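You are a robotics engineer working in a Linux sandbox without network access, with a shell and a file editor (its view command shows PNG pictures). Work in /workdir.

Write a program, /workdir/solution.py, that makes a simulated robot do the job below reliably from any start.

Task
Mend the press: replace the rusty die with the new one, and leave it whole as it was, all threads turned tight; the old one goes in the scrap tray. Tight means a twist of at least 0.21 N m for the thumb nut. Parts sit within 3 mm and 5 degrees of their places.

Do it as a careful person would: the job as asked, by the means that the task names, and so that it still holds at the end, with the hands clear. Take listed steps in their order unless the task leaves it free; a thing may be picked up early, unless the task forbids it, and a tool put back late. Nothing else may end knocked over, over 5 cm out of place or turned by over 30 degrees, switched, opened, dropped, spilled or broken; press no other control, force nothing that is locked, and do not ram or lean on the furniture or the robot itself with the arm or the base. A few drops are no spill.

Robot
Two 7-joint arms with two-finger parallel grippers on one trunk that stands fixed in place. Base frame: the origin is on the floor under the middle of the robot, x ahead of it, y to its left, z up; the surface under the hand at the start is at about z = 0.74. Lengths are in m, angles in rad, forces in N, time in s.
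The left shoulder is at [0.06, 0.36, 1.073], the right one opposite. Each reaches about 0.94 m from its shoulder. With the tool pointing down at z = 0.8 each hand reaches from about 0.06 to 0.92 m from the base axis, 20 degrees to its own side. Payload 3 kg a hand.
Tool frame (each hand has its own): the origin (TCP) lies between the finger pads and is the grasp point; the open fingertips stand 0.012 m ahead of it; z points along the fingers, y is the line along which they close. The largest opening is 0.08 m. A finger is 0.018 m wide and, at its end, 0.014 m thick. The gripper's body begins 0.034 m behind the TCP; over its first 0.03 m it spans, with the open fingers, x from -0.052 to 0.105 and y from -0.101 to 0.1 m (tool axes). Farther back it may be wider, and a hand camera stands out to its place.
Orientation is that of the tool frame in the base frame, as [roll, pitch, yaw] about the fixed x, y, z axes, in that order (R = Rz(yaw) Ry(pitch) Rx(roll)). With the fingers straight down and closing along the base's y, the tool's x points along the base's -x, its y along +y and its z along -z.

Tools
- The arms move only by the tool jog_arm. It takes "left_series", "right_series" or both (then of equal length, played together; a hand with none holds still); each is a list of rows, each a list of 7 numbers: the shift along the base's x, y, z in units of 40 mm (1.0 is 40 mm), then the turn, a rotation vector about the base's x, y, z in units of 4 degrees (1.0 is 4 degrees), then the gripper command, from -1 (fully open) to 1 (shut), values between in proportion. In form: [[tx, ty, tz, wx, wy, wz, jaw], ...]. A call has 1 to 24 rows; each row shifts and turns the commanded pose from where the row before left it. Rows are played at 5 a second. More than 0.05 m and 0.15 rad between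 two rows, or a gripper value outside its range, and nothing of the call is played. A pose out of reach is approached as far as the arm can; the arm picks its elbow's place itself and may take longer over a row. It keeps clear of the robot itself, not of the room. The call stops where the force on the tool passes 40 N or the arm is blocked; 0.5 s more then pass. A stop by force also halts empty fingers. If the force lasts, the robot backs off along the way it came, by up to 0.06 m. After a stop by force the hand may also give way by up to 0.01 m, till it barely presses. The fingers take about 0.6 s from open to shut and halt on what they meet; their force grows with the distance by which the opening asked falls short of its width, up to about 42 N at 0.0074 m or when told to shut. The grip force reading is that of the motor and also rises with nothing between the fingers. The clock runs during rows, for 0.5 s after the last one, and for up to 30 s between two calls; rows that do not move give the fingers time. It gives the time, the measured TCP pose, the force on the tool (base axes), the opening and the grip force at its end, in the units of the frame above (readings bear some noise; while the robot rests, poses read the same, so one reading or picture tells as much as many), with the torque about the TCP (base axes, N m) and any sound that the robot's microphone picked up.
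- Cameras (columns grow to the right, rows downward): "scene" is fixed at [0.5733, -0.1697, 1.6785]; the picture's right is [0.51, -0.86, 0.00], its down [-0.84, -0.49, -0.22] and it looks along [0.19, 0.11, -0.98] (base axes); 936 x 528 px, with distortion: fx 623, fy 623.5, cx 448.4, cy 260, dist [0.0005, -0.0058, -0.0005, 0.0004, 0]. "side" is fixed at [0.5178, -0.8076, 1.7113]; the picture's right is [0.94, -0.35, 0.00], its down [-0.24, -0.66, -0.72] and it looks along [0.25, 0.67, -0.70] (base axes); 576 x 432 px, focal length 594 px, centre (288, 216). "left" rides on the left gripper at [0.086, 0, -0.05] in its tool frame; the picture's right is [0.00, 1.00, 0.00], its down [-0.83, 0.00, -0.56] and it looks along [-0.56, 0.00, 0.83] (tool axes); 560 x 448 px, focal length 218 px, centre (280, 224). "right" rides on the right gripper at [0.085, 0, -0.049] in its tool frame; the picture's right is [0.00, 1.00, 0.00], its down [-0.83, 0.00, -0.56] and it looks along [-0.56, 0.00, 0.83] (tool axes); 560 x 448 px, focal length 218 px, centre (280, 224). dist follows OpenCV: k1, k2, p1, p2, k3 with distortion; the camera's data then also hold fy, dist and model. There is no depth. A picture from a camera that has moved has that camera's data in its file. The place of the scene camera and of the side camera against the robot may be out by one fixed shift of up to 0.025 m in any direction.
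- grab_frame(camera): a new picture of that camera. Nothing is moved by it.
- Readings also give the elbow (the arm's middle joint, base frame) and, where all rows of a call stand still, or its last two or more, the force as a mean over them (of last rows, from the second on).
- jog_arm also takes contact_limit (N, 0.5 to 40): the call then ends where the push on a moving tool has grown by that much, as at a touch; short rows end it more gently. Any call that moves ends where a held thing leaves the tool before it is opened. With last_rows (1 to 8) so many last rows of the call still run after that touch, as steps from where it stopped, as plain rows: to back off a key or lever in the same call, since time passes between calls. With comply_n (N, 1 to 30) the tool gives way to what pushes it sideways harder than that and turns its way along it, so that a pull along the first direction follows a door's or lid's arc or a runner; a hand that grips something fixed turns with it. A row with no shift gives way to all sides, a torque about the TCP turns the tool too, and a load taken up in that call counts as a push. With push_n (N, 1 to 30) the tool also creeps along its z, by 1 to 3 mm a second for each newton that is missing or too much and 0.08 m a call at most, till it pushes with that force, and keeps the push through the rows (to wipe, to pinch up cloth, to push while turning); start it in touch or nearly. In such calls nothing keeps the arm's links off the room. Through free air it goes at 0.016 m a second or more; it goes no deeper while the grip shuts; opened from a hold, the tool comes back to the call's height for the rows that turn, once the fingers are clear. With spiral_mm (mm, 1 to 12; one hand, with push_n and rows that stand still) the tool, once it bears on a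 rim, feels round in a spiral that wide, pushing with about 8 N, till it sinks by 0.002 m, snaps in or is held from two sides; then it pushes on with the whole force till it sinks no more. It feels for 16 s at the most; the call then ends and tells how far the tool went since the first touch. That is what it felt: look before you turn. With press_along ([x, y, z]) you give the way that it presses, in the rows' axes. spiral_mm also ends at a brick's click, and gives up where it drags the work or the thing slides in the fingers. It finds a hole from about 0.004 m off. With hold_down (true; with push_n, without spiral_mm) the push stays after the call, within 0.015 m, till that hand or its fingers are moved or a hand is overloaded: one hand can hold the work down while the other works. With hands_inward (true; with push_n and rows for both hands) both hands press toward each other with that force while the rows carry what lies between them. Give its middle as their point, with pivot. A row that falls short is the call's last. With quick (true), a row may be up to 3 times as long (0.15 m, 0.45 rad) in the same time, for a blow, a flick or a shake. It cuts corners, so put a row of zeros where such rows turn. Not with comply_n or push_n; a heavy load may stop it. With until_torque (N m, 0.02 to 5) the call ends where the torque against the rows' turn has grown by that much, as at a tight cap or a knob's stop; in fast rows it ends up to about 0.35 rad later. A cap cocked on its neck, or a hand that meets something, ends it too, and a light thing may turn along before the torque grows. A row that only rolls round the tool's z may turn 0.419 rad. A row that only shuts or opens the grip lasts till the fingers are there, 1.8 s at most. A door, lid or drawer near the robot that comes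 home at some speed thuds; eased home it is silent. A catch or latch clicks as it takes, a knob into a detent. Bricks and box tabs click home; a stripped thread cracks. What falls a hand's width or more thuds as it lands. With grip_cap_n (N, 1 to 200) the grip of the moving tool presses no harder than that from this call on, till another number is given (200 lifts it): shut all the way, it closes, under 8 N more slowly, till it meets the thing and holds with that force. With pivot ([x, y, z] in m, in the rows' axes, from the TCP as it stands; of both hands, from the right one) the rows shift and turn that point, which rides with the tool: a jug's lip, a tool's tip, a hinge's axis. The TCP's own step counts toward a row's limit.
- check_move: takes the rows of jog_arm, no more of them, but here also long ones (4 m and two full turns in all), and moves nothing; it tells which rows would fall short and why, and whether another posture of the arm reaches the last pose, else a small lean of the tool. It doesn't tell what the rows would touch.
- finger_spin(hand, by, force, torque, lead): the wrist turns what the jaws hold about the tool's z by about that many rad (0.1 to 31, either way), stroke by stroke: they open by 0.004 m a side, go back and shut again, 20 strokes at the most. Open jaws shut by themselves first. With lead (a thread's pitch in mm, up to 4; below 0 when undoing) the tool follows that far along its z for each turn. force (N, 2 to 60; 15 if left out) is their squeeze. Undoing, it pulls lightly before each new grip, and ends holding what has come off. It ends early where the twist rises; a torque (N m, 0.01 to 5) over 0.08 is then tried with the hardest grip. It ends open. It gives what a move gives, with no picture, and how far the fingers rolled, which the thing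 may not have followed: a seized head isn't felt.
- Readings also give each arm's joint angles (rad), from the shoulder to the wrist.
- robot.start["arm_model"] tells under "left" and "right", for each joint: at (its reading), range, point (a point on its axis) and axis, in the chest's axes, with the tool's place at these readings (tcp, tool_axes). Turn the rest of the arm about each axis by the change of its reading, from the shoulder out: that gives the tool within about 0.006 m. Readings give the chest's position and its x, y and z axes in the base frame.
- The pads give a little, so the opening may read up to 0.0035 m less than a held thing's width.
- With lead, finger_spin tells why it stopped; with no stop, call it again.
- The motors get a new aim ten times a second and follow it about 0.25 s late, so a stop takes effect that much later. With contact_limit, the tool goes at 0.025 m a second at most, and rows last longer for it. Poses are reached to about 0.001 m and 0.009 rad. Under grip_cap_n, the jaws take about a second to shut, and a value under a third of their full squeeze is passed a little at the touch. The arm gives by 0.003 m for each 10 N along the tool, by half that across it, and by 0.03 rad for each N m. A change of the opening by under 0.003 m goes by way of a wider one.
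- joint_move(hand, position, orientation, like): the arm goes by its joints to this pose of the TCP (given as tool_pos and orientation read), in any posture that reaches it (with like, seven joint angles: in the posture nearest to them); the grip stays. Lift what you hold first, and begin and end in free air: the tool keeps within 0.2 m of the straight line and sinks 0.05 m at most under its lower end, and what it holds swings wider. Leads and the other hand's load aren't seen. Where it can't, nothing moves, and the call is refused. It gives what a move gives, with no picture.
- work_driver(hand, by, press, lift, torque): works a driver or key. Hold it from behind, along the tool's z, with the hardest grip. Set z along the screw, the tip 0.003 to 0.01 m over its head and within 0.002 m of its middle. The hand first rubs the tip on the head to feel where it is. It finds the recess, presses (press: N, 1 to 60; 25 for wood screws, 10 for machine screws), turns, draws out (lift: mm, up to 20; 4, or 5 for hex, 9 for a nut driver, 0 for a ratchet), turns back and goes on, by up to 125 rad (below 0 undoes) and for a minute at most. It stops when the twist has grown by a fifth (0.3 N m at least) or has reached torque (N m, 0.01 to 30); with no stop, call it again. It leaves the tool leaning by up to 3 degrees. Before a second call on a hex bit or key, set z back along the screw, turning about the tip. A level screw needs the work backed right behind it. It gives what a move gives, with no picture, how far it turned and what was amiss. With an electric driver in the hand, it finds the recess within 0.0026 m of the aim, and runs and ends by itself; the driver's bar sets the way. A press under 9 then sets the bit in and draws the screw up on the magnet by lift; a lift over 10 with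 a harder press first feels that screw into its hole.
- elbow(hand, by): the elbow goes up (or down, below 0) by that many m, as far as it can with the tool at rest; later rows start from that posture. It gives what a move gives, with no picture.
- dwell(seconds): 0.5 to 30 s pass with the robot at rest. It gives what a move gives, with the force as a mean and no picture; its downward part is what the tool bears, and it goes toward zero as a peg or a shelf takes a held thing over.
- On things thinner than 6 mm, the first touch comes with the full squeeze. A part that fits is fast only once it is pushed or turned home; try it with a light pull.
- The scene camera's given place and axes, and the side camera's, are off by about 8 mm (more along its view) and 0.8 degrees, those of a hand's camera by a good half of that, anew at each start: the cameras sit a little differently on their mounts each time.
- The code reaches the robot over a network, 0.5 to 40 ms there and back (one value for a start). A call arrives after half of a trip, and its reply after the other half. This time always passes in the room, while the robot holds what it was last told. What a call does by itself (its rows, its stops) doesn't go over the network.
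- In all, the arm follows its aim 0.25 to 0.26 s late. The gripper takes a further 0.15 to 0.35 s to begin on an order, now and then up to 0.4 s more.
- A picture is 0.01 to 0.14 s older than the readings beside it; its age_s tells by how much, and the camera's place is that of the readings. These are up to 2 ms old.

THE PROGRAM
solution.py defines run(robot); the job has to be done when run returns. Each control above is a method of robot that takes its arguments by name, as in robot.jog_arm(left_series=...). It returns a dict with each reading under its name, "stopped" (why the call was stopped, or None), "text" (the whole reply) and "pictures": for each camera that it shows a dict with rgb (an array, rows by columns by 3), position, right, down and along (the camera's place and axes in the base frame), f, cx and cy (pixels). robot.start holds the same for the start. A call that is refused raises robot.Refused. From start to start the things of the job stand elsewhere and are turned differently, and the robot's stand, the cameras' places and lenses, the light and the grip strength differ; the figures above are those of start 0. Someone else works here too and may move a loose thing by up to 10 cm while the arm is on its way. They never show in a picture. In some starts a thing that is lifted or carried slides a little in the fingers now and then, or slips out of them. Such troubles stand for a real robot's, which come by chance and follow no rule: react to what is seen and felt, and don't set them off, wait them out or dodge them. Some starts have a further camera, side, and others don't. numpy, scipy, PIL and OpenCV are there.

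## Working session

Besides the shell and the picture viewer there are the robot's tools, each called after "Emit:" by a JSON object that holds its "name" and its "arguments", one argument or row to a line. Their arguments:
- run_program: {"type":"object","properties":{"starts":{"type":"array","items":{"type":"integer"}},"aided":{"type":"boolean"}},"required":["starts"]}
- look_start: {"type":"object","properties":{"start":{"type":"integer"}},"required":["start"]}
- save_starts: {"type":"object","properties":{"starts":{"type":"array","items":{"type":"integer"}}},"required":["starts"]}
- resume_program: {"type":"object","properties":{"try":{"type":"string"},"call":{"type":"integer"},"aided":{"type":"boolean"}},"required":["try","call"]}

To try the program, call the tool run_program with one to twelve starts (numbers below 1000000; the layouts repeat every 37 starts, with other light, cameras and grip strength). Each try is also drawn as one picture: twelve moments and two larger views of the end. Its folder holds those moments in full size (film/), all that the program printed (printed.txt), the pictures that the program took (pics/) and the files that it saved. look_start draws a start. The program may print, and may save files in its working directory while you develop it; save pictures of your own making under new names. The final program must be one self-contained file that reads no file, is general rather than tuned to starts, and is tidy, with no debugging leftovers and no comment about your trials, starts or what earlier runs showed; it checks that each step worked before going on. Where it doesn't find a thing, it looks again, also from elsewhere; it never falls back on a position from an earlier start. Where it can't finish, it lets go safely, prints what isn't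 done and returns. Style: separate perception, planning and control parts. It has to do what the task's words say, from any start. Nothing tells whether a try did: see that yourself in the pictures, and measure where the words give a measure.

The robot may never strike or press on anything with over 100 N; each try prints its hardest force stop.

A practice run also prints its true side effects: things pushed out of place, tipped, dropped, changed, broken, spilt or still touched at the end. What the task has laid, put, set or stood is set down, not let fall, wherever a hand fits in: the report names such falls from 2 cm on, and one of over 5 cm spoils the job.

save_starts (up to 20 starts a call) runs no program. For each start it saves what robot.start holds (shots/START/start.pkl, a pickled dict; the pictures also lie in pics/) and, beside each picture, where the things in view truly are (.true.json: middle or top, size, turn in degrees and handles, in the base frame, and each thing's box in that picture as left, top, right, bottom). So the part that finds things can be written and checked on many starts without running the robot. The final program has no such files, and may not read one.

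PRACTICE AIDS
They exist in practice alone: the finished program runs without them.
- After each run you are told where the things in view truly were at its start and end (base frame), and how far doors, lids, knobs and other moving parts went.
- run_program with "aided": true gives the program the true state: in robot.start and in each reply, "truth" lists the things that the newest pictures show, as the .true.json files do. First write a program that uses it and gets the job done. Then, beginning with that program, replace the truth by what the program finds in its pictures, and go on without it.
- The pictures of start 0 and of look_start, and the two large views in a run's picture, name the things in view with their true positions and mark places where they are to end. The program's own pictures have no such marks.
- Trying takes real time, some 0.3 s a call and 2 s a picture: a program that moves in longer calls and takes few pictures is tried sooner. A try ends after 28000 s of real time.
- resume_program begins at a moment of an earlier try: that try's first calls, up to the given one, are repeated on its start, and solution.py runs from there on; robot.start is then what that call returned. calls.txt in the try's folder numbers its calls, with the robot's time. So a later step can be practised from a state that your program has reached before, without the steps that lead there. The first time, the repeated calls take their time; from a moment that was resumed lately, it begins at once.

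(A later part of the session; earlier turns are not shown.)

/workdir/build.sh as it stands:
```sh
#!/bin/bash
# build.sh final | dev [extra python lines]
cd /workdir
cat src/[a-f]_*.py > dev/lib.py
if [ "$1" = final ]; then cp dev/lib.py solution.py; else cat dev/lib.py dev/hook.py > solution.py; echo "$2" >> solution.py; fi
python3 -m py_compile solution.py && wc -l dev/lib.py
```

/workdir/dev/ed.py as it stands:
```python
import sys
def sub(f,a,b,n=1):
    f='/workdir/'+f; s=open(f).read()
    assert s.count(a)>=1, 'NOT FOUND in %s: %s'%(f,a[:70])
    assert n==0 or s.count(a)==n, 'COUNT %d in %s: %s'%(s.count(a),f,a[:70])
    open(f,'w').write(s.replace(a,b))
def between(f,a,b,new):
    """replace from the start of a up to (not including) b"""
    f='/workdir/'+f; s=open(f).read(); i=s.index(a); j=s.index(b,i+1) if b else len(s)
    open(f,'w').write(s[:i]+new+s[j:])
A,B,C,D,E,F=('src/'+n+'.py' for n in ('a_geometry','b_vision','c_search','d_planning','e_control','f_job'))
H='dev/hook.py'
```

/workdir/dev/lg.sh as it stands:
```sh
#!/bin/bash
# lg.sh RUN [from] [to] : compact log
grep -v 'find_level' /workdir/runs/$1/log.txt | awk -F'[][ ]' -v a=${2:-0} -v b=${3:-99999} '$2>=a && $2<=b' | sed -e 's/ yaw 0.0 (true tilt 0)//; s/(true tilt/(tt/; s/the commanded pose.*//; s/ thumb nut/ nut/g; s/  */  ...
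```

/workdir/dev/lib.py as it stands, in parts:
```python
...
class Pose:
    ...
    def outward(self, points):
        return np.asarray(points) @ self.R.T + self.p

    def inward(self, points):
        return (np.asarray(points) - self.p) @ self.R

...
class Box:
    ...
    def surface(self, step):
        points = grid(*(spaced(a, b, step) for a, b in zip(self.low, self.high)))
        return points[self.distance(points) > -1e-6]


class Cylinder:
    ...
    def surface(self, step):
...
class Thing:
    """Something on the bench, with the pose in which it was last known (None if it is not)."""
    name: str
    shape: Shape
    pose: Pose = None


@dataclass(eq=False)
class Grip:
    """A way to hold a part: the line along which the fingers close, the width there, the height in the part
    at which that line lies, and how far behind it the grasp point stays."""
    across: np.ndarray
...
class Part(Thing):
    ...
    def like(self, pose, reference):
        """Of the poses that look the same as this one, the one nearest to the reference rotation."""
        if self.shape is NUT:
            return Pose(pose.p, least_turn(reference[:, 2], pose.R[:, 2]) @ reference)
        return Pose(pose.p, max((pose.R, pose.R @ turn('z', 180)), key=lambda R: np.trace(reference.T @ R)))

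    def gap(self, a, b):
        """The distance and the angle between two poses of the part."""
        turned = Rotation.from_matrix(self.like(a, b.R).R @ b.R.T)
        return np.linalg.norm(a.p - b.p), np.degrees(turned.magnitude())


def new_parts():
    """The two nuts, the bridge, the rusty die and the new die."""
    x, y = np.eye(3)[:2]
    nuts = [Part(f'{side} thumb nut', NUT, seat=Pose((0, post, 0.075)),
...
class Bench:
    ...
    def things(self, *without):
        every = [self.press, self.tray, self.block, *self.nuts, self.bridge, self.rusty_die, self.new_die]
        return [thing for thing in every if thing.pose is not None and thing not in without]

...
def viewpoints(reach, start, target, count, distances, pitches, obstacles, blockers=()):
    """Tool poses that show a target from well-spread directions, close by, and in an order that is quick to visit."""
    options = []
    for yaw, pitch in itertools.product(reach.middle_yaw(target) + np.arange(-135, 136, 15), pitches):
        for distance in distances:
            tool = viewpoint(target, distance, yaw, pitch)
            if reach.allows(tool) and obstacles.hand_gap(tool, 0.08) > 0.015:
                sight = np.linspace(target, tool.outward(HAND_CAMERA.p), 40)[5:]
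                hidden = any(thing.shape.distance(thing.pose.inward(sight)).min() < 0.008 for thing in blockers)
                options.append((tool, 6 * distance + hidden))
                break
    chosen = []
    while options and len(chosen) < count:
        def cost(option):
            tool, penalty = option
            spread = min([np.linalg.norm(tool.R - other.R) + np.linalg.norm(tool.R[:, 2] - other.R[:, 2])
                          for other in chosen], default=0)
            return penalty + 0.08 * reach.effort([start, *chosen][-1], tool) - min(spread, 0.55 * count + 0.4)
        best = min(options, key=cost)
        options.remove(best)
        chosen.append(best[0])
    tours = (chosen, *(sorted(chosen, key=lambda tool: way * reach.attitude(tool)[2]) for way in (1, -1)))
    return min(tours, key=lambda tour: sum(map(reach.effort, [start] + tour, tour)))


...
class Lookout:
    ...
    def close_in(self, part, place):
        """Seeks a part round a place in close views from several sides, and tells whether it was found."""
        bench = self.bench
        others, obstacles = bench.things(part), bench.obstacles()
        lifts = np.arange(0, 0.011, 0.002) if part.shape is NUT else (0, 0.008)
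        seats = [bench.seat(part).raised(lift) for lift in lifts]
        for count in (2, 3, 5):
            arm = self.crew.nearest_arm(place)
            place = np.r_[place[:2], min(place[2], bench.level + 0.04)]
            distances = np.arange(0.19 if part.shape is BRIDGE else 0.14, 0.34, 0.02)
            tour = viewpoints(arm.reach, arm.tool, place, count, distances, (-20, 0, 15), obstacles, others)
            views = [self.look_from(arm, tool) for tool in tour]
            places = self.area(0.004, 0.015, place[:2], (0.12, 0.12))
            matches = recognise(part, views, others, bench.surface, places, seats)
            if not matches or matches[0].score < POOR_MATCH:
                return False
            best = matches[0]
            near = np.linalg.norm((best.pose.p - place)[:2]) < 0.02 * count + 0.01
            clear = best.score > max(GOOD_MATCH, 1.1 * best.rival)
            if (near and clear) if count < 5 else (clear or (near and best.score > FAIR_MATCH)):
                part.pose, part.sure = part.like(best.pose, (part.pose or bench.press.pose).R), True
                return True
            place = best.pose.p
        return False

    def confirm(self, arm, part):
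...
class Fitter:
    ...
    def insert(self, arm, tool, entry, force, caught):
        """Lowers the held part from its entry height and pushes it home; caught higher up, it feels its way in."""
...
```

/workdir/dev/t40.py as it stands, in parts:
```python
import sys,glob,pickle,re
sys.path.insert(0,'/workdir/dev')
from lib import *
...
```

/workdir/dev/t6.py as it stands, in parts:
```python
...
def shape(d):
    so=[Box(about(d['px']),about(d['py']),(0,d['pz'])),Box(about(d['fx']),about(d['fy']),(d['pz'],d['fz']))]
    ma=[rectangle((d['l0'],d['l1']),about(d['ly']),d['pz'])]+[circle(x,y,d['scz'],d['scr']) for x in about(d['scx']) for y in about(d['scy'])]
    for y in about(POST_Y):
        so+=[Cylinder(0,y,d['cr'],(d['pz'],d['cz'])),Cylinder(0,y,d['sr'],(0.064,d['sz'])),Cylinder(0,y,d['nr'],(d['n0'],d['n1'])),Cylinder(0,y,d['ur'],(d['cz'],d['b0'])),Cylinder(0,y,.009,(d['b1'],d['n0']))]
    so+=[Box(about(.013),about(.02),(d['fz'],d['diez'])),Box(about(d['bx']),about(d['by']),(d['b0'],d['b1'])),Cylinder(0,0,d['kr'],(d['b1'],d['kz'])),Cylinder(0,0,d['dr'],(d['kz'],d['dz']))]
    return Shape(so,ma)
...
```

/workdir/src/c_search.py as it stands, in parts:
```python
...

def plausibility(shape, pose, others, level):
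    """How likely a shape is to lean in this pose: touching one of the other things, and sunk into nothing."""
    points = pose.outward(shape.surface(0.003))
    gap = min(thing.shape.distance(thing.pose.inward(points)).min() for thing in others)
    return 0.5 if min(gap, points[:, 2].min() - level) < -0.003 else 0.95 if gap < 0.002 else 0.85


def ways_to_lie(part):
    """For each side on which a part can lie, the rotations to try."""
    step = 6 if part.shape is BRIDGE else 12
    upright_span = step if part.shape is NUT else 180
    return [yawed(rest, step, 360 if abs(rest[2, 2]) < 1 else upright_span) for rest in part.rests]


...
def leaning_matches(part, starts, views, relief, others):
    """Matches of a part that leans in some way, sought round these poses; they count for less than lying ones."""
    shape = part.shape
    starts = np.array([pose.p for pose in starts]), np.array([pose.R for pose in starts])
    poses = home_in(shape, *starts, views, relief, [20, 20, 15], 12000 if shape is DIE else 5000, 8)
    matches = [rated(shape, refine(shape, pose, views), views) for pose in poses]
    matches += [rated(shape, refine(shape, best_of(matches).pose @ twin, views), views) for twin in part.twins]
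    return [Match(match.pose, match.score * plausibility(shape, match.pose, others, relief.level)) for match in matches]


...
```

View /workdir/view/g.png

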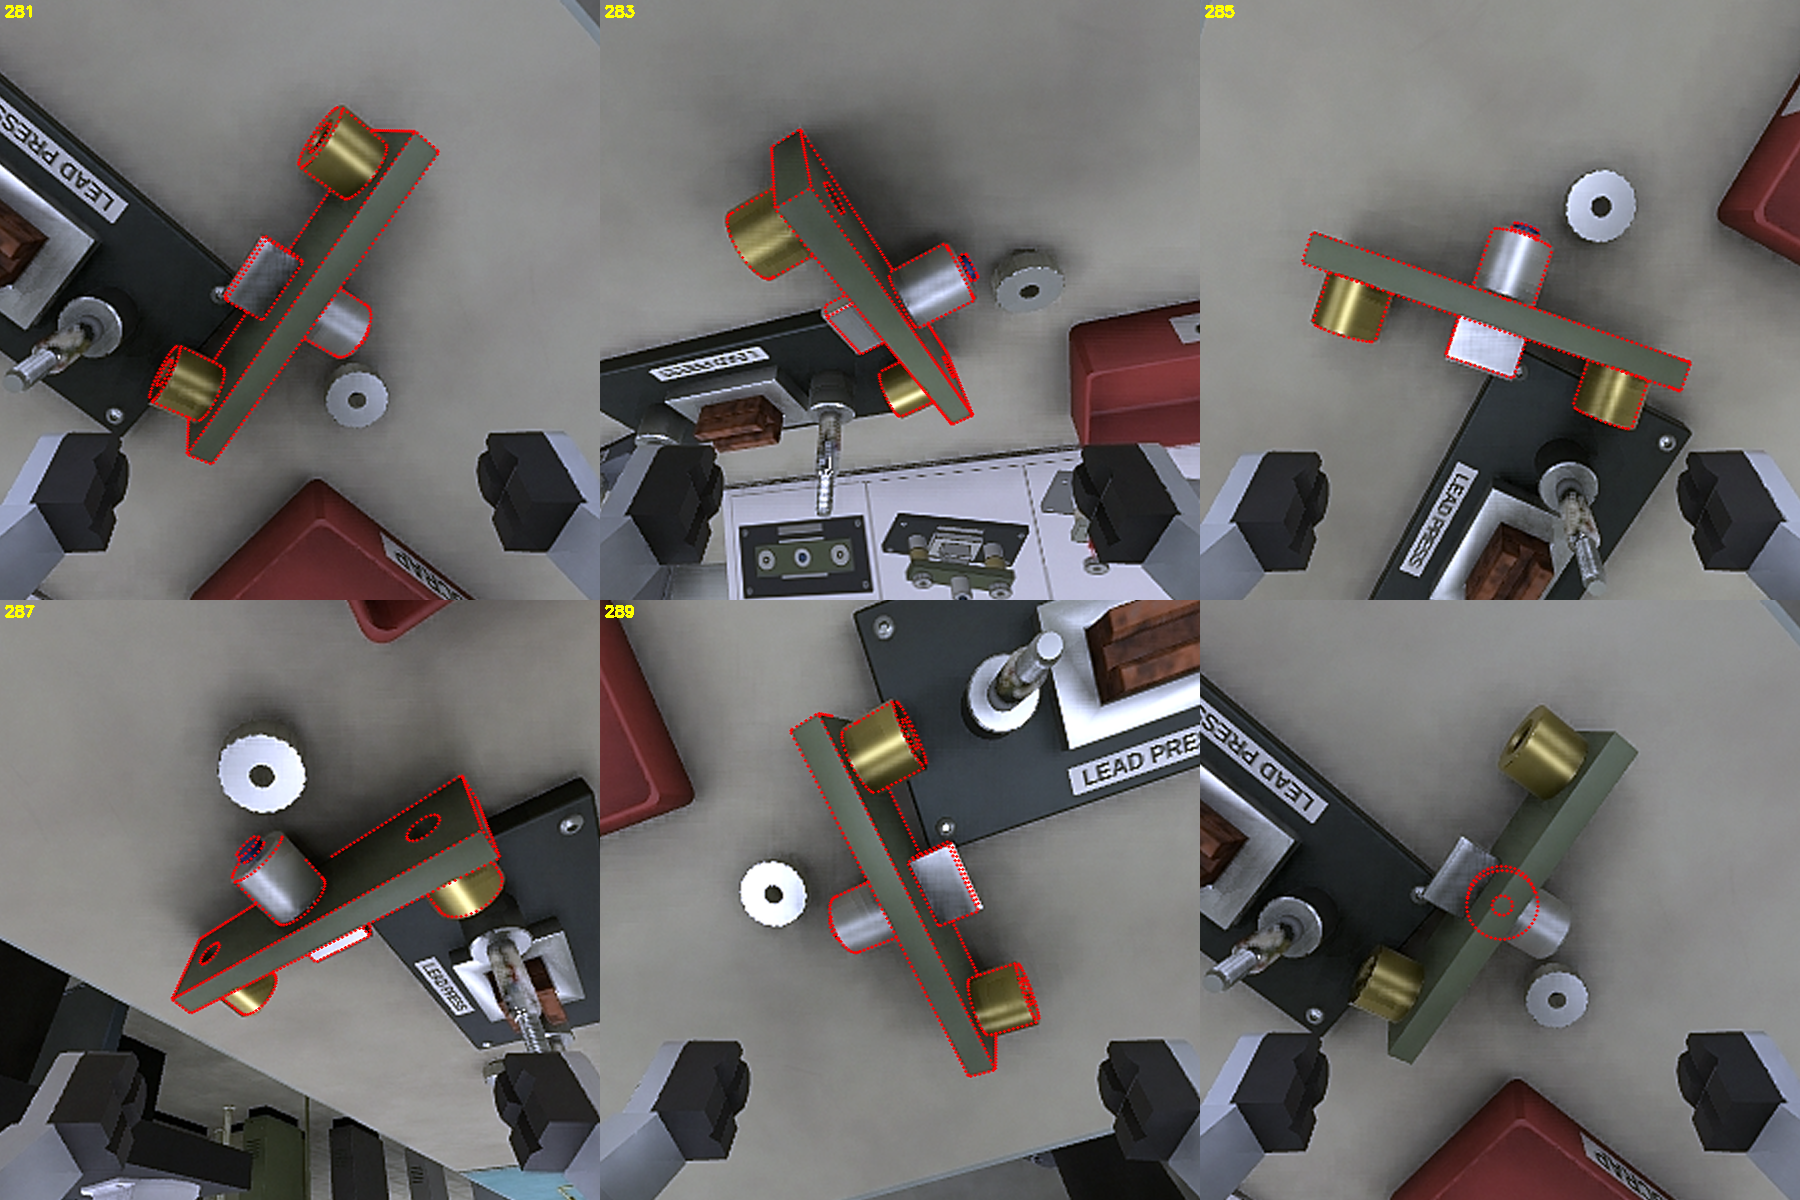

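```bash
cd /workdir && cat > /tmp/e3.py <<'EOF'
import sys
sys.path.insert(0,'/workdir/dev')
from ed import *
sub(A, """    shape: Shape
    pose: Pose = None

""", """    shape: Shape
    pose: Pose = None

    def distance(self, points):
        \"\"\"The least distance of these points from the thing; below 0, some are inside it.\"\"\"
        return self.shape.distance(self.pose.inward(points)).min()

""")
sub(A, """        return np.linalg.norm(a.p - b.p), np.degrees(turned.magnitude())
""", """        return np.linalg.norm(a.p - b.p), np.degrees(turned.magnitude())

    def outweighs(self, thing):
        \"\"\"Whether the part, as it falls, can knock a thing out of its place.\"\"\"
        return isinstance(thing, Part) and thing.shape.high[1] < self.shape.high[1]
""")
between(C, "def plausibility(", "def ways_to_lie(", '''def plausibility(part, pose, others, level):
    """How likely a part is to lean in this pose: touching one of the other things, and sunk into nothing firm."""
    points = pose.outward(part.shape.surface(0.003))
    firm = [thing for thing in others if not part.outweighs(thing)]
    if min(points[:, 2].min() - level, *(thing.distance(points) for thing in firm)) < -0.003:
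        return 0.5
    return 0.95 if min(thing.distance(points) for thing in others) < 0.002 else 0.85


''')
sub(C, "plausibility(shape, match.pose, others, relief.level)", "plausibility(part, match.pose, others, relief.level)")
sub(D, "any(thing.shape.distance(thing.pose.inward(sight)).min() < 0.008 for thing in blockers)", "any(thing.distance(sight) < 0.008 for thing in blockers)")
sub(F, """                part.pose, part.sure = part.like(best.pose, (part.pose or bench.press.pose).R), True
                return True
            place = best.pose.p
        return False
""", """                self.enter(part, best.pose)
                return True
            place = best.pose.p
        return False

    def enter(self, part, pose):
        \"\"\"Notes where a part was found, and seeks the lighter parts that it must have pushed away from there.\"\"\"
        part.pose, part.sure = part.like(pose, (part.pose or self.bench.press.pose).R), True
        points = pose.outward(part.shape.surface(0.003))
        for other in filter(part.outweighs, self.bench.things()):
            if other.distance(points) < -0.003 and not self.close_in(other, other.pose.p):
                other.pose, other.sure = None, False
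""")
EOF
python3 /tmp/e3.py && sed -n '/^def plausibility/,/^def ways_to_lie/p' src/c_search.py && ./build.sh dev "RESUME='/workdir/runs/042_start183/state0133.pkl'; STAGES=[3,4,5,6,7,8,9,10]
def EXPERIMENT(job):
    b=job.bench; b.bridge.pose=Pose([0.70,0.2,0.80]); b.bridge.sure=False; job.crew.arms['left'].asked=0.0; job.crew.arms['left'].width=0.042
    job.recover(); job.run()" && awk 'length>120{print FILENAME": "FNR": "length}' src/*.py; sed -n '/^\[13[6-9] /p;/^\[14[0-3] /p' runs/042_start183/moves.txt | cut -c1-200; OMP_NUM_THREADS=1 python3 dev/evalq.py runs/042_start183/q01[456]*rec.pkl runs/042_start183/q017*rec.pkl
```

```text
def plausibility(part, pose, others, level):
    """How likely a part is to lean in this pose: touching one of the other things, and sunk into nothing firm."""
    points = pose.outward(part.shape.surface(0.003))
    firm = [thing for thing in others if not part.outweighs(thing)]
    if min(points[:, 2].min() - level, *(thing.distance(points) for thing in firm)) < -0.003:
        return 0.5
    return 0.95 if min(thing.distance(points) for thing in others) < 0.002 else 0.85


def ways_to_lie(part):
2123 dev/lib.py
[136 286.3] jog_arm l 1  [0.7669, 0.0345, 0.8376] [0.0, 0.5, -0.1] [0.01, -0.01, 0.03] 0.0539 0.0 q 0.3 1.1 0.2 1.0 -0.2 1.1 -1.1 
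[137 288.2] jog_arm l 7 {'contact_limit': 5} [0.7675, 0.0348, 0.8098] [-0.1, 0.0, -0.2] [0.02, -0.02, -0.01] 0.0539 0.0 q 0.3 1.1 0.2 1.0 -0.2 1.0 -1.1 
[138 289.8] jog_arm l 1 {'grip_cap_n': 40} [0.7676, 0.0348, 0.81] [0.8, 0.7, 0.4] [-0.15, 0.05, -0.17] 0.0421 44.0 q 0.3 1.1 0.2 1.0 -0.2 1.0 -1.1 
[139 291.9] jog_arm l 8  [0.7679, 0.035, 0.8671] [-0.1, 0.1, -4.7] [0.03, -0.01, -0.02] 0.0421 44.0 q 0.3 1.0 0.2 1.0 -0.2 1.1 -1.1 
[140 296.7] jog_arm l 14  [0.7322, 0.1672, 0.8521] [0.4, -0.5, 0.3] [0.04, -0.02, 0.01] 0.0002 30.9 q 0.1 0.7 0.2 1.6 -0.1 0.8 -1.2 
[141 297.8] jog_arm l 1  [0.7322, 0.1672, 0.8521] [-0.2, 0.6, -0.1] [-0.03, 0.02, 0.03] 0.0544 0.1 q 0.1 0.7 0.2 1.6 -0.1 0.8 -1.2 
[142 299.3] jog_arm l 5  [0.7311, 0.166, 0.8938] [0.3, -0.6, 0.4] [-0.02, -0.01, 0.01] 0.0544 0.1 q 0.1 0.7 0.2 1.6 -0.1 0.9 -1.2 
[143 301.2] jog_arm l 5  [0.7333, 0.1883, 0.8877] [-0.1, -0.2, 0.5] [0.01, -0.03, -0.01] 0.0797 0.1 q 0.1 0.7 0.2 1.6 -0.1 0.9 -1.3 
042/183/q0146_rec            bridge    2 0.56/0.30 err [-0.4 -1.1 -0.6] tilt 103/103  14.4s 
042/183/q0153_rec            bridge    3 0.53/0.30 err [-0.3 -0.6 -0.1] tilt 102/103  15.9s 
042/183/q0163_rec            bridge    5 0.54/0.31 err [-0.2 -1.1 -0.1] tilt 103/103  26.0s 
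042/183/q0172_rec            bridge    2 0.57/0.34 err [-0.4 -0.6 -0. ] tilt 103/103  12.2s 
042/183/q0178_rec            bridge    3 0.54/0.27 err [-0.3 -0.8  0.1] tilt 103/103  17.3s 
```

Emit:
{"name": "resume_program", "arguments": {
  "try": "042_start183",
  "call": 140,
  "aided": true
}}

```text
start 183: the program ran to its end; ended at 964 s after 355 calls; force stops 0; side effects: none; picture: runs/043_start183/film.png
truly, at the start (base frame, m): new die middle [0.825, -0.153, 0.771], turned 55.0 degrees; punch bridge middle [0.768, 0.035, 0.807], turned -90.0 degrees; thumb nut middle [0.768, 0.093, 0.815], turned -90.0 degrees; thumb nut middle [0.768, -0.023, 0.815], turned -90.0 degrees; rusty die middle [0.768, 0.035, 0.765], turned -90.0 degrees; former scrap top [0.828, 0.305, 0.744], turned -90.0 degrees; scrap tray middle [0.828, 0.305, 0.756], turned -90.0 degrees
truly, at the end (base frame, m): new die middle [0.768, 0.035, 0.765], turned -90.0 degrees; punch bridge middle [0.768, 0.035, 0.807], turned -90.0 degrees; thumb nut middle [0.768, 0.093, 0.815], turned -44.0 degrees; thumb nut middle [0.768, -0.023, 0.815], turned -118.0 degrees; rusty die middle [0.828, 0.305, 0.757], turned -90.0 degrees; former scrap top [0.828, 0.305, 0.744], turned -90.0 degrees; scrap tray middle [0.828, 0.305, 0.756], turned -90.0 degrees
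Trouble: the hand met something on its way to a grasp.
Trouble: the left arm does not reach its goal.
Trouble: the hand met something on its way to a grasp.
Trouble: the new die slipped out of the fingers.
Trouble: the new die slipped out of the fingers.
Done: the new die is in, both nuts are tight, and the rusty die is in the scrap tray.
```

```bash
cd /workdir && W=220 dev/lg.sh 043_start183 | head -50; head -60 runs/043_start183/moves.txt | cut -c1-250
```

```text
[2 300s] ===== set_aside ['bridge'] real 1
[6 303s] recognise bridge [4, 6] 0.60/0.32 [0.7047 0.1521 0.7609] yaw 97.3 tilt 102.7 ERR [-0.3 -0.9 -0.1] yaw 0.3 (tt 103) (12.9s)
[10 321s] recognise left nut [8, 10] 0.57/0.41 [0.7244 0.2058 0.7467] yaw -14.8 tilt 0.0 ERR [0.4 -0.2 -0.3] (2.8s)
[10 321s] best_any_grasp bridge left w 0.027 att [-25. -3. -83.] room 0.0091 spare 0.146 
[12 327s] confirm bridge 0.62 gap 0.1 mm 0.2 deg [0.7048 0.152 0.7609] yaw -82.9 tilt 102.7 ERR [-0.2 -1. -0.1] yaw 0.1 (tt 103)
[15 330s] PRINT Trouble: the hand met something on its way to a grasp.
[20 334s] recognise bridge [18, 20] 0.54/0.32 [0.7051 0.1511 0.7602] yaw 97.2 tilt 106.0 ERR [0.1 -1.9 -0.8] yaw 0.2 (tt 103) (16.2s)
[20 334s] best_any_grasp bridge left w 0.027 att [-10. -1. -83.] room 0.0108 spare 0.133 
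[22 352s] confirm bridge 0.40 gap 0.2 mm 0.1 deg [0.705 0.1511 0.7602] yaw -82.7 tilt 106.0 ERR [-0. -1.9 -0.8] yaw 0.3 (tt 103)
[25 355s] PRINT Trouble: the left arm does not reach its goal.
[30 360s] recognise bridge [28, 30] 0.55/0.33 [0.7021 0.1508 0.7606] yaw 97.5 tilt 103.1 ERR [0.1 -1.2 -0.4] yaw -0.5 (tt 103) (13.6s)
[30 360s] best_any_grasp bridge left w 0.027 att [-20. -3. -97.] room 0.0105 spare 0.146 
[32 376s] confirm bridge 0.55 gap 1.0 mm 0.1 deg [0.7025 0.1499 0.7606] yaw -82.6 tilt 103.1 ERR [0.5 -2.1 -0.4] yaw -0.6 (tt 103)
[37 380s] PRINT Trouble: the hand met something on its way to a grasp.
[42 385s] recognise bridge [40, 42] 0.57/0.32 [0.7033 0.1504 0.7611] yaw 97.6 tilt 104.2 ERR [0.3 -0.6 0.1] yaw -0.4 (tt 103) (14.2s)
[42 385s] best_any_grasp bridge left w 0.027 att [5. 1. -82.] room 0.0043 spare 0.119 (0.8s)
[44 402s] confirm bridge 0.60 gap 0.3 mm 0.1 deg [0.7031 0.1506 0.7611] yaw -82.4 tilt 104.2 ERR [0.1 -0.4 0.1] yaw -0.4 (tt 103)
[49 408s] best_placing bridge [0.6861 0.3401 0.7855] att [33. 40. -40.] tilt 57 yaw -40 
[51 411s] find_held bridge 0.59 d [0. -0.7 2. ] ang 4.1 [0.6968 0.3297 0.7967] yaw -40.1 tilt 53.4 ERR [-0.2 -0.3 0.7] yaw -0.1 (tt 52) 
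[51 411s] best_placing bridge [0.6878 0.3397 0.7882] att [34. 40. -40.] tilt 53 yaw -40 
[60 421s] recognise bridge [58, 60] 0.63/0.21 [0.6879 0.3382 0.7607] yaw 140.4 tilt 90.0 ERR [-0.1 -0.8 -0.3] yaw 0.4 (tt 90) (14.0s)
[60 421s] ===== set_aside ['right nut'] real 126
[60 421s] ===== set_aside ['left nut'] real 126
[60 421s] ===== scrap [] real 126
[65 444s] best_placing rusty die [0.8289 0.3093 0.7703] att [0. -0. -90.] tilt 0 yaw -0 
[68 449s] find_held rusty die 0.51 d [0. -1.4 -0.7] ang 0.0 [0.8257 0.3038 0.7888] yaw -0.2 tilt 0.1 ERR [-0.3 -0.2 0.8] yaw -0.2 (tt 0) 
[73 454s] confirm rusty die 0.54 gap 0.9 mm 0.4 deg [0.8284 0.3043 0.7572] yaw 0.2 tilt 0.0 ERR [0.4 -0.7 0.2] yaw 0.2 (tt 0)
[73 454s] ===== put_back ['new die'] real 143
[78 463s] recognise new die [76, 78] 0.60/0.43 [0.8257 -0.1532 0.7712] yaw -35.8 tilt 0.0 ERR [0.7 -0.2 0.2] yaw -0.8 (tt 0) (4.2s)
[78 463s] best_any_grasp new die right w 0.026 att [4. -3. 54.] room 0.0160 spare 0.018 
[80 471s] confirm new die 0.57 gap 0.2 mm 0.8 deg [0.8255 -0.1531 0.7712] yaw -35.0 tilt 0.0 ERR [0.5 -0.1 0.2]
[84 476s] best_placing new die [0.6773 -0.0813 0.7688] att [4. -3. 55.] tilt 0 yaw -35 
[86 478s] find_held new die 0.59 d [0. -1.1 3.5] ang 0.0 [0.678 -0.0814 0.7798] yaw -35.1 tilt 0.1 ERR [0. -0.4 -0.2] yaw -0.1 (tt 1) 
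[86 478s] best_placing new die [0.6762 -0.081 0.7722] att [4. -3. 55.] tilt 0 yaw -35 
[94 494s] confirm new die 0.63 gap 0.7 mm 0.3 deg [0.6783 -0.0804 0.7532] yaw -35.3 tilt 0.0 ERR [-0.7 -0.4 0.2] yaw -0.3 (tt 0)
[103 502s] NOTE jog_arm {} stopped in row 8 (left hand): the held thing left the tool; 
[104 506s] PRINT Trouble: the new die slipped out of the fingers.
[111 520s] recognise new die [109, 111] 0.50/0.46 [0.684 -0.0335 0.7527] yaw -32.7 tilt 90.0 ERR [-0. -1.5 -0.3] yaw 0.3 (tt 90) (4.3s)
[111 520s] best_any_grasp new die left w 0.040 att [-14. -21. -33.] room 0.0101 spare 0.129 
[114 534s] confirm new die 0.64 gap 1.1 mm 0.2 deg [0.6849 -0.0328 0.7527] yaw -32.5 tilt 90.0 ERR [0.9 -0.8 -0.3] yaw 0.5 (tt 90)
[120 542s] best_placing new die [0.6697 -0.0393 0.7654] att [38. -35. -133.] tilt 13 yaw -133 
[121 542s] NOTE jog_arm {} stopped in row 8 (left hand): the held thing left the tool; 
[122 545s] PRINT Trouble: the new die slipped out of the fingers.
[129 559s] recognise new die [127, 129] 0.60/0.51 [0.6947 -0.0214 0.7527] yaw 152.1 tilt 90.0 ERR [0.7 -0.4 -0.3] yaw -0.9 (tt 90) (4.0s)
[129 559s] best_any_grasp new die left w 0.040 att [-14. -27. -28.] room 0.0061 spare 0.134 
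[132 572s] confirm new die 0.70 gap 0.2 mm 1.0 deg [0.6947 -0.0216 0.7527] yaw -26.8 tilt 90.0 ERR [0.7 -0.6 -0.3] yaw 0.2 (tt 90)
[138 580s] best_placing new die [0.6707 -0.0299 0.7644] att [41. -31. -127.] tilt 8 yaw -127 
[140 584s] find_held new die 0.59 d [-2.6 -0.5 -0.9] ang 0.0 [0.6776 -0.0208 0.784 ] yaw -127.1 tilt 8.0 ERR [-0.4 0.2 -0. ] yaw -0.1 (tt 8) 
[140 584s] best_placing new die [0.6725 -0.0283 0.7658] att [42. -31. -127.] tilt 8 yaw -127 
[150 601s] recognise new die [148, 150] 0.55/0.41 [0.6787 -0.0206 0.7532] yaw 53.2 tilt 0.0 ERR [-0.3 -0.6 0.2] yaw 0.2 (tt 0) (4.2s)
[1 298.0] jog_arm l 1  [0.732, 0.1674, 0.8522] [-0.2, -0.7, 0.2] [0.03, 0.02, -0.03] 0.0535 0.0 q 0.1 0.7 0.2 1.6 -0.1 0.8 -1.2 
[2 299.5] jog_arm l 5  [0.7309, 0.166, 0.8936] [1.0, -0.9, 0.2] [0.01, 0.01, 0.03] 0.0535 0.1 q 0.1 0.7 0.2 1.6 -0.1 0.9 -1.2 
[3 300.9] jog_arm l 3  [0.7048, 0.222, 0.8869] [-0.8, 0.8, -0.4] [0.0, 0.02, 0.01] 0.0797 0.1 q 0.0 0.6 0.2 1.8 -0.2 0.8 -1.5 
[5 303.1] jog_arm l 8  [0.7079, 0.1852, 0.8863] [0.0, -0.5, -0.5] [0.02, -0.04, 0.0] 0.0797 0.1 q 0.3 0.7 0.0 1.4 -0.2 1.3 -0.6 
[7 319.4] jog_arm l 13  [0.7072, 0.1696, 0.812] [0.0, -0.1, 0.8] [0.0, 0.03, 0.0] 0.0797 0.0 q -0.0 0.8 0.4 1.7 -0.4 0.8 -2.1 
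[9 320.9] jog_arm l 5  [0.7058, 0.1727, 0.8112] [0.0, -0.6, 0.1] [-0.01, 0.01, -0.01] 0.0797 0.0 q -0.1 0.8 0.5 1.7 -0.5 0.8 -2.6 
[11 327.3] jog_arm l 14  [0.7001, 0.1705, 0.8093] [-0.4, -0.7, -0.1] [0.01, -0.03, 0.03] 0.0398 0.1 q -0.2 0.8 0.5 1.8 0.2 0.5 -1.5 
[13 328.3] jog_arm l 2  [0.702, 0.1708, 0.7885] [-0.3, 0.6, 1.3] [-0.03, -0.01, -0.01] 0.0398 0.1 q -0.2 0.8 0.5 1.8 0.2 0.5 -1.5 
[14 329.2] jog_arm l 8 {'contact_limit': 5} [0.7022, 0.171, 0.7884] [0.4, 0.3, -0.1] [-0.01, -0.01, 0.04] 0.0398 0.1 q -0.2 0.8 0.5 1.8 0.2 0.5 -1.5 stopped in row 2 (left hand): the force on the tool changed by as much as was asked; the commanded po
[15 329.9] jog_arm l 1  [0.7018, 0.1712, 0.7882] [-0.7, 0.3, 3.5] [0.0, -0.08, 0.0] 0.0391 0.1 q -0.2 0.8 0.5 1.8 0.2 0.5 -1.5 
[16 331.5] jog_arm l 5  [0.7008, 0.1719, 0.8276] [0.2, 0.1, -0.4] [0.0, 0.02, 0.04] 0.0393 0.1 q -0.2 0.7 0.5 1.9 0.2 0.5 -1.5 
[17 332.7] jog_arm l 3  [0.6936, 0.2005, 0.8585] [0.5, 0.6, -0.2] [-0.02, -0.02, -0.01] 0.0796 0.0 q -0.1 0.6 0.3 1.9 0.1 0.6 -1.3 
[19 334.5] jog_arm l 6  [0.7027, 0.1338, 0.8678] [0.1, -0.2, -0.1] [-0.03, -0.04, 0.0] 0.0796 0.1 q 0.4 0.7 0.1 1.5 -0.4 1.1 -1.0 
[21 352.4] jog_arm l 5  [0.7032, 0.1704, 0.808] [0.0, 1.1, 0.6] [0.0, 0.0, 0.02] 0.0394 0.0 q 0.0 0.7 0.3 1.8 -0.0 0.6 -1.2 
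[23 353.4] jog_arm l 2  [0.7033, 0.1686, 0.791] [-1.0, 1.1, 8.4] [-0.1, 0.11, 0.09] 0.0397 0.1 q 0.0 0.8 0.3 1.8 -0.0 0.6 -1.2 
[24 354.1] jog_arm l 1  [0.7032, 0.1686, 0.791] [-0.1, 1.3, 16.4] [-0.23, 0.25, -0.01] 0.0392 0.1 q 0.0 0.8 0.3 1.8 -0.0 0.6 -1.2 
[25 354.8] jog_arm l 1  [0.7031, 0.1685, 0.791] [2.1, 1.0, 23.2] [-0.25, 0.29, -0.02] 0.0392 0.2 q 0.0 0.8 0.3 1.8 -0.0 0.6 -1.2 
[26 356.3] jog_arm l 5  [0.6979, 0.1685, 0.8171] [0.5, -0.1, 0.4] [0.0, 0.02, -0.01] 0.0397 0.1 q 0.0 0.7 0.3 1.8 -0.0 0.6 -1.2 
[27 357.5] jog_arm l 3  [0.7006, 0.1726, 0.8672] [0.1, 0.0, 0.7] [-0.05, -0.04, 0.0] 0.0796 0.0 q 0.1 0.6 0.2 1.7 -0.1 0.8 -1.0 
[29 359.7] jog_arm l 8  [0.7154, 0.1413, 0.8652] [0.0, -0.6, -0.2] [0.03, 0.01, 0.02] 0.0796 0.1 q 0.3 0.9 0.0 1.2 -0.1 1.4 -0.2 
[31 376.4] jog_arm l 11  [0.6955, 0.1761, 0.8087] [0.5, -0.4, -0.1] [-0.01, -0.01, 0.03] 0.0394 0.0 q -0.2 0.7 0.5 1.9 0.1 0.5 -1.6 
[33 377.4] jog_arm l 2  [0.6976, 0.1742, 0.7875] [-3.2, 0.9, 6.4] [-0.07, -0.12, -0.02] 0.0391 0.1 q -0.2 0.8 0.4 1.8 0.1 0.5 -1.6 
[34 378.1] jog_arm l 1  [0.6982, 0.1749, 0.7871] [-3.3, 1.3, 10.2] [-0.13, -0.17, 0.01] 0.0391 0.1 q -0.2 0.8 0.4 1.8 0.1 0.5 -1.6 
[35 378.8] jog_arm l 1  [0.6981, 0.1749, 0.7869] [-2.0, 2.9, 13.3] [-0.19, -0.28, 0.0] 0.0395 0.1 q -0.2 0.8 0.4 1.8 0.1 0.5 -1.6 
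[36 379.8] jog_arm l 8 {'contact_limit': 5} [0.6973, 0.1739, 0.7872] [-1.1, 1.1, 2.1] [-0.02, -0.03, 0.02] 0.0395 0.0 q -0.2 0.8 0.4 1.8 0.1 0.5 -1.6 stopped in row 2 (left hand): the force on the tool changed by as much as was asked; the commanded p
[37 380.5] jog_arm l 1  [0.6972, 0.1747, 0.7876] [-0.8, 2.0, 6.2] [-0.07, -0.18, 0.08] 0.0395 0.1 q -0.2 0.8 0.4 1.8 0.1 0.5 -1.6 
[38 382.0] jog_arm l 5  [0.6958, 0.1736, 0.8255] [0.1, -0.2, -0.3] [0.0, 0.01, 0.0] 0.0395 0.1 q -0.2 0.7 0.5 1.9 0.1 0.6 -1.6 
[39 383.2] jog_arm l 3  [0.7041, 0.1994, 0.8581] [-0.3, 0.4, 0.1] [0.01, -0.02, 0.03] 0.0795 0.1 q -0.2 0.6 0.4 1.8 0.0 0.7 -1.5 
[41 385.1] jog_arm l 6  [0.6976, 0.1334, 0.8678] [0.6, 0.2, -0.2] [-0.03, -0.01, 0.02] 0.0795 0.1 q 0.3 0.7 0.1 1.6 -0.5 0.9 -1.1 
[43 401.8] jog_arm l 5  [0.6984, 0.1731, 0.8096] [0.3, -0.3, 0.7] [-0.05, -0.01, -0.01] 0.0395 0.1 q 0.2 0.7 0.2 1.7 -0.3 0.8 -1.0 
[45 402.7] jog_arm l 2  [0.6985, 0.1739, 0.7891] [0.4, 0.0, 0.1] [0.01, -0.03, 0.03] 0.0395 0.1 q 0.2 0.8 0.1 1.7 -0.3 0.7 -1.0 
[46 404.9] jog_arm l 8 {'contact_limit': 5} [0.6987, 0.173, 0.7589] [-0.8, 0.2, 0.1] [0.01, -0.01, -0.01] 0.0395 0.1 q 0.2 0.8 0.1 1.7 -0.3 0.7 -1.0 
[47 405.6] jog_arm l 1  [0.6996, 0.1737, 0.7601] [-0.4, -0.7, -0.1] [0.0, 0.03, 0.04] 0.0395 0.0 q 0.2 0.8 0.1 1.7 -0.3 0.7 -0.9 
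[48 406.7] jog_arm l 1 {'grip_cap_n': 40} [0.6996, 0.1737, 0.7602] [0.8, 0.3, -0.3] [0.03, -0.19, 0.01] 0.0276 44.0 q 0.2 0.8 0.1 1.7 -0.3 0.7 -0.9 
[49 408.1] jog_arm l 4  [0.6993, 0.1739, 0.7912] [0.0, 0.4, -4.0] [0.16, 0.0, 0.01] 0.0276 44.0 q 0.2 0.8 0.1 1.7 -0.3 0.7 -1.0 
[50 411.3] jog_arm l 13  [0.6854, 0.3394, 0.8139] [-0.5, 0.1, -5.4] [0.06, 0.08, 0.0] 0.0276 44.2 q 0.3 1.2 -0.1 0.9 -0.3 1.8 -0.5 
[52 412.5] jog_arm l 2  [0.6867, 0.3403, 0.8173] [0.0, -0.3, -4.5] [0.05, 0.03, 0.01] 0.0276 44.3 q 0.3 1.2 -0.1 0.9 -0.3 1.9 -0.5 
[53 413.4] jog_arm l 2  [0.686, 0.3396, 0.7994] [-0.2, 0.4, -3.7] [0.05, 0.09, -0.02] 0.0276 44.7 q 0.3 1.2 -0.1 0.9 -0.3 1.8 -0.5 
[54 414.8] jog_arm l 11 {'contact_limit': 3} [0.6869, 0.3396, 0.7886] [-0.1, 0.4, -4.2] [0.05, 0.09, 0.02] 0.0276 44.0 q 0.2 1.2 -0.1 0.8 -0.3 1.8 -0.5 stopped in row 5 (left hand): the force on the tool changed by as much as was asked; the commanded
[55 416.4] jog_arm l 1  [0.687, 0.34, 0.7908] [-0.3, 1.1, 2.8] [0.01, 0.02, 0.03] 0.0415 0.0 q 0.2 1.2 -0.1 0.8 -0.3 1.9 -0.5 
[56 417.7] jog_arm l 4  [0.6869, 0.3396, 0.8344] [-0.9, 0.2, 0.1] [-0.02, 0.03, 0.04] 0.0415 0.0 q 0.3 1.1 -0.1 0.9 -0.3 1.9 -0.5 
[57 419.6] jog_arm l 6  [0.7115, 0.3221, 0.8783] [0.5, -0.1, -0.3] [0.04, 0.02, 0.01] 0.0801 0.1 q 0.1 0.7 -0.1 1.5 -0.1 1.3 -0.4 
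[59 421.3] jog_arm l 6  [0.6506, 0.3432, 0.8688] [-0.5, -0.6, -0.2] [-0.02, -0.01, 0.02] 0.0801 0.0 q -0.0 0.4 0.1 2.2 0.2 0.3 -0.5 
[61 438.3] jog_arm l 12  [0.7685, 0.0376, 0.8265] [-0.2, -0.4, 1.1] [0.04, 0.03, -0.01] 0.0377 0.0 q 0.3 1.1 0.2 1.0 -0.2 1.1 -1.1 
[62 439.2] jog_arm l 2  [0.7666, 0.039, 0.805] [0.4, -0.3, 0.5] [-0.03, -0.03, 0.02] 0.0377 0.1 q 0.3 1.1 0.2 1.0 -0.2 1.0 -1.1 
[63 441.3] jog_arm l 8 {'contact_limit': 5} [0.7676, 0.0393, 0.7772] [0.5, 0.6, 0.4] [0.0, 0.02, 0.03] 0.0377 0.0 q 0.3 1.2 0.2 1.0 -0.2 1.0 -1.1 
[64 442.4] jog_arm l 1 {'grip_cap_n': 40} [0.7676, 0.0393, 0.7773] [0.4, -0.1, 0.2] [0.01, -0.02, 0.0] 0.0258 43.7 q 0.3 1.2 0.2 1.0 -0.2 1.0 -1.1 
[65 443.7] jog_arm l 4  [0.7678, 0.0391, 0.8071] [-0.5, 0.2, -3.3] [-0.03, 0.02, -0.01] 0.0258 44.6 q 0.3 1.1 0.2 1.0 -0.2 1.0 -1.1 
[66 448.7] jog_arm l 22  [0.8261, 0.3085, 0.8002] [-0.3, -0.5, -0.6] [0.04, 0.0, -0.01] 0.0258 44.3 q -0.1 1.1 0.2 1.1 -0.2 1.0 -1.4 
[69 449.8] jog_arm l 2  [0.8275, 0.3109, 0.7815] [-0.1, -0.2, -2.6] [0.05, -0.04, 0.01] 0.0258 43.9 q -0.1 1.1 0.2 1.1 -0.2 1.0 -1.4 
[70 451.3] jog_arm l 11 {'contact_limit': 3} [0.828, 0.3086, 0.7696] [-0.4, -0.7, -1.5] [0.02, 0.0, -0.01] 0.0258 44.1 q -0.0 1.1 0.2 1.0 -0.2 1.0 -1.4 stopped in row 5 (left hand): the force on the tool changed by as much as was asked; the commanded
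[71 452.4] jog_arm l 1  [0.8283, 0.3089, 0.7695] [-0.1, 0.1, 0.4] [0.02, 0.01, -0.01] 0.0396 0.0 q -0.0 1.1 0.2 1.0 -0.2 1.0 -1.4 
[72 453.7] jog_arm l 4  [0.8292, 0.3096, 0.814] [-0.5, 0.0, 0.2] [0.05, 0.05, 0.06] 0.0396 0.2 q -0.1 1.1 0.2 1.1 -0.2 1.0 -1.4 
[74 457.2] jog_arm l 13  [0.6175, 0.5995, 0.9897] [0.0, -0.5, 0.2] [-0.01, 0.01, -0.01] 0.0795 0.1 q -0.3 0.3 -0.1 1.9 0.0 0.9 -0.4 
[75 460.9] jog_arm r 16  [0.833, -0.1822, 0.8304] [0.1, 0.5, -0.6] [-0.02, 0.0, -0.01] 0.0799 0.1 q 0.1 1.2 -0.0 0.7 0.4 1.3 1.3 
[77 462.7] jog_arm r 6  [0.8227, -0.1451, 0.8392] [-1.0, 0.7, -0.3] [0.05, -0.01, -0.01] 0.0799 0.0 q 0.5 1.1 -0.3 1.0 -0.0 1.0 1.4 
[79 470.8] jog_arm r 16  [0.8245, -0.1535, 0.8388] [0.0, 0.9, -0.1] [0.04, 0.01, 0.05] 0.0378 0.2 q 0.1 1.1 0.2 1.0 -0.2 1.0 -0.6 
[81 471.8] jog_arm r 2  [0.8266, -0.154, 0.8146] [0.0, -0.2, 0.1] [0.01, -0.02, -0.01] 0.0378 0.0 q 0.1 1.1 0.2 1.0 -0.2 1.0 -0.7 
[82 473.7] jog_arm r 7 {'contact_limit': 5} [0.8257, -0.1546, 0.7878] [0.4, -0.3, -0.7] [0.0, 0.0, 0.04] 0.0378 0.0 q 0.1 1.2 0.2 1.0 -0.2 0.9 -0.7 
[83 474.8] jog_arm r 1 {'grip_cap_n': 40} [0.8257, -0.1544, 0.7878] [0.1, 0.5, -0.5] [-0.01, -0.03, -0.01] 0.0258 43.8 q 0.1 1.2 0.2 1.0 -0.2 0.9 -0.7 
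```

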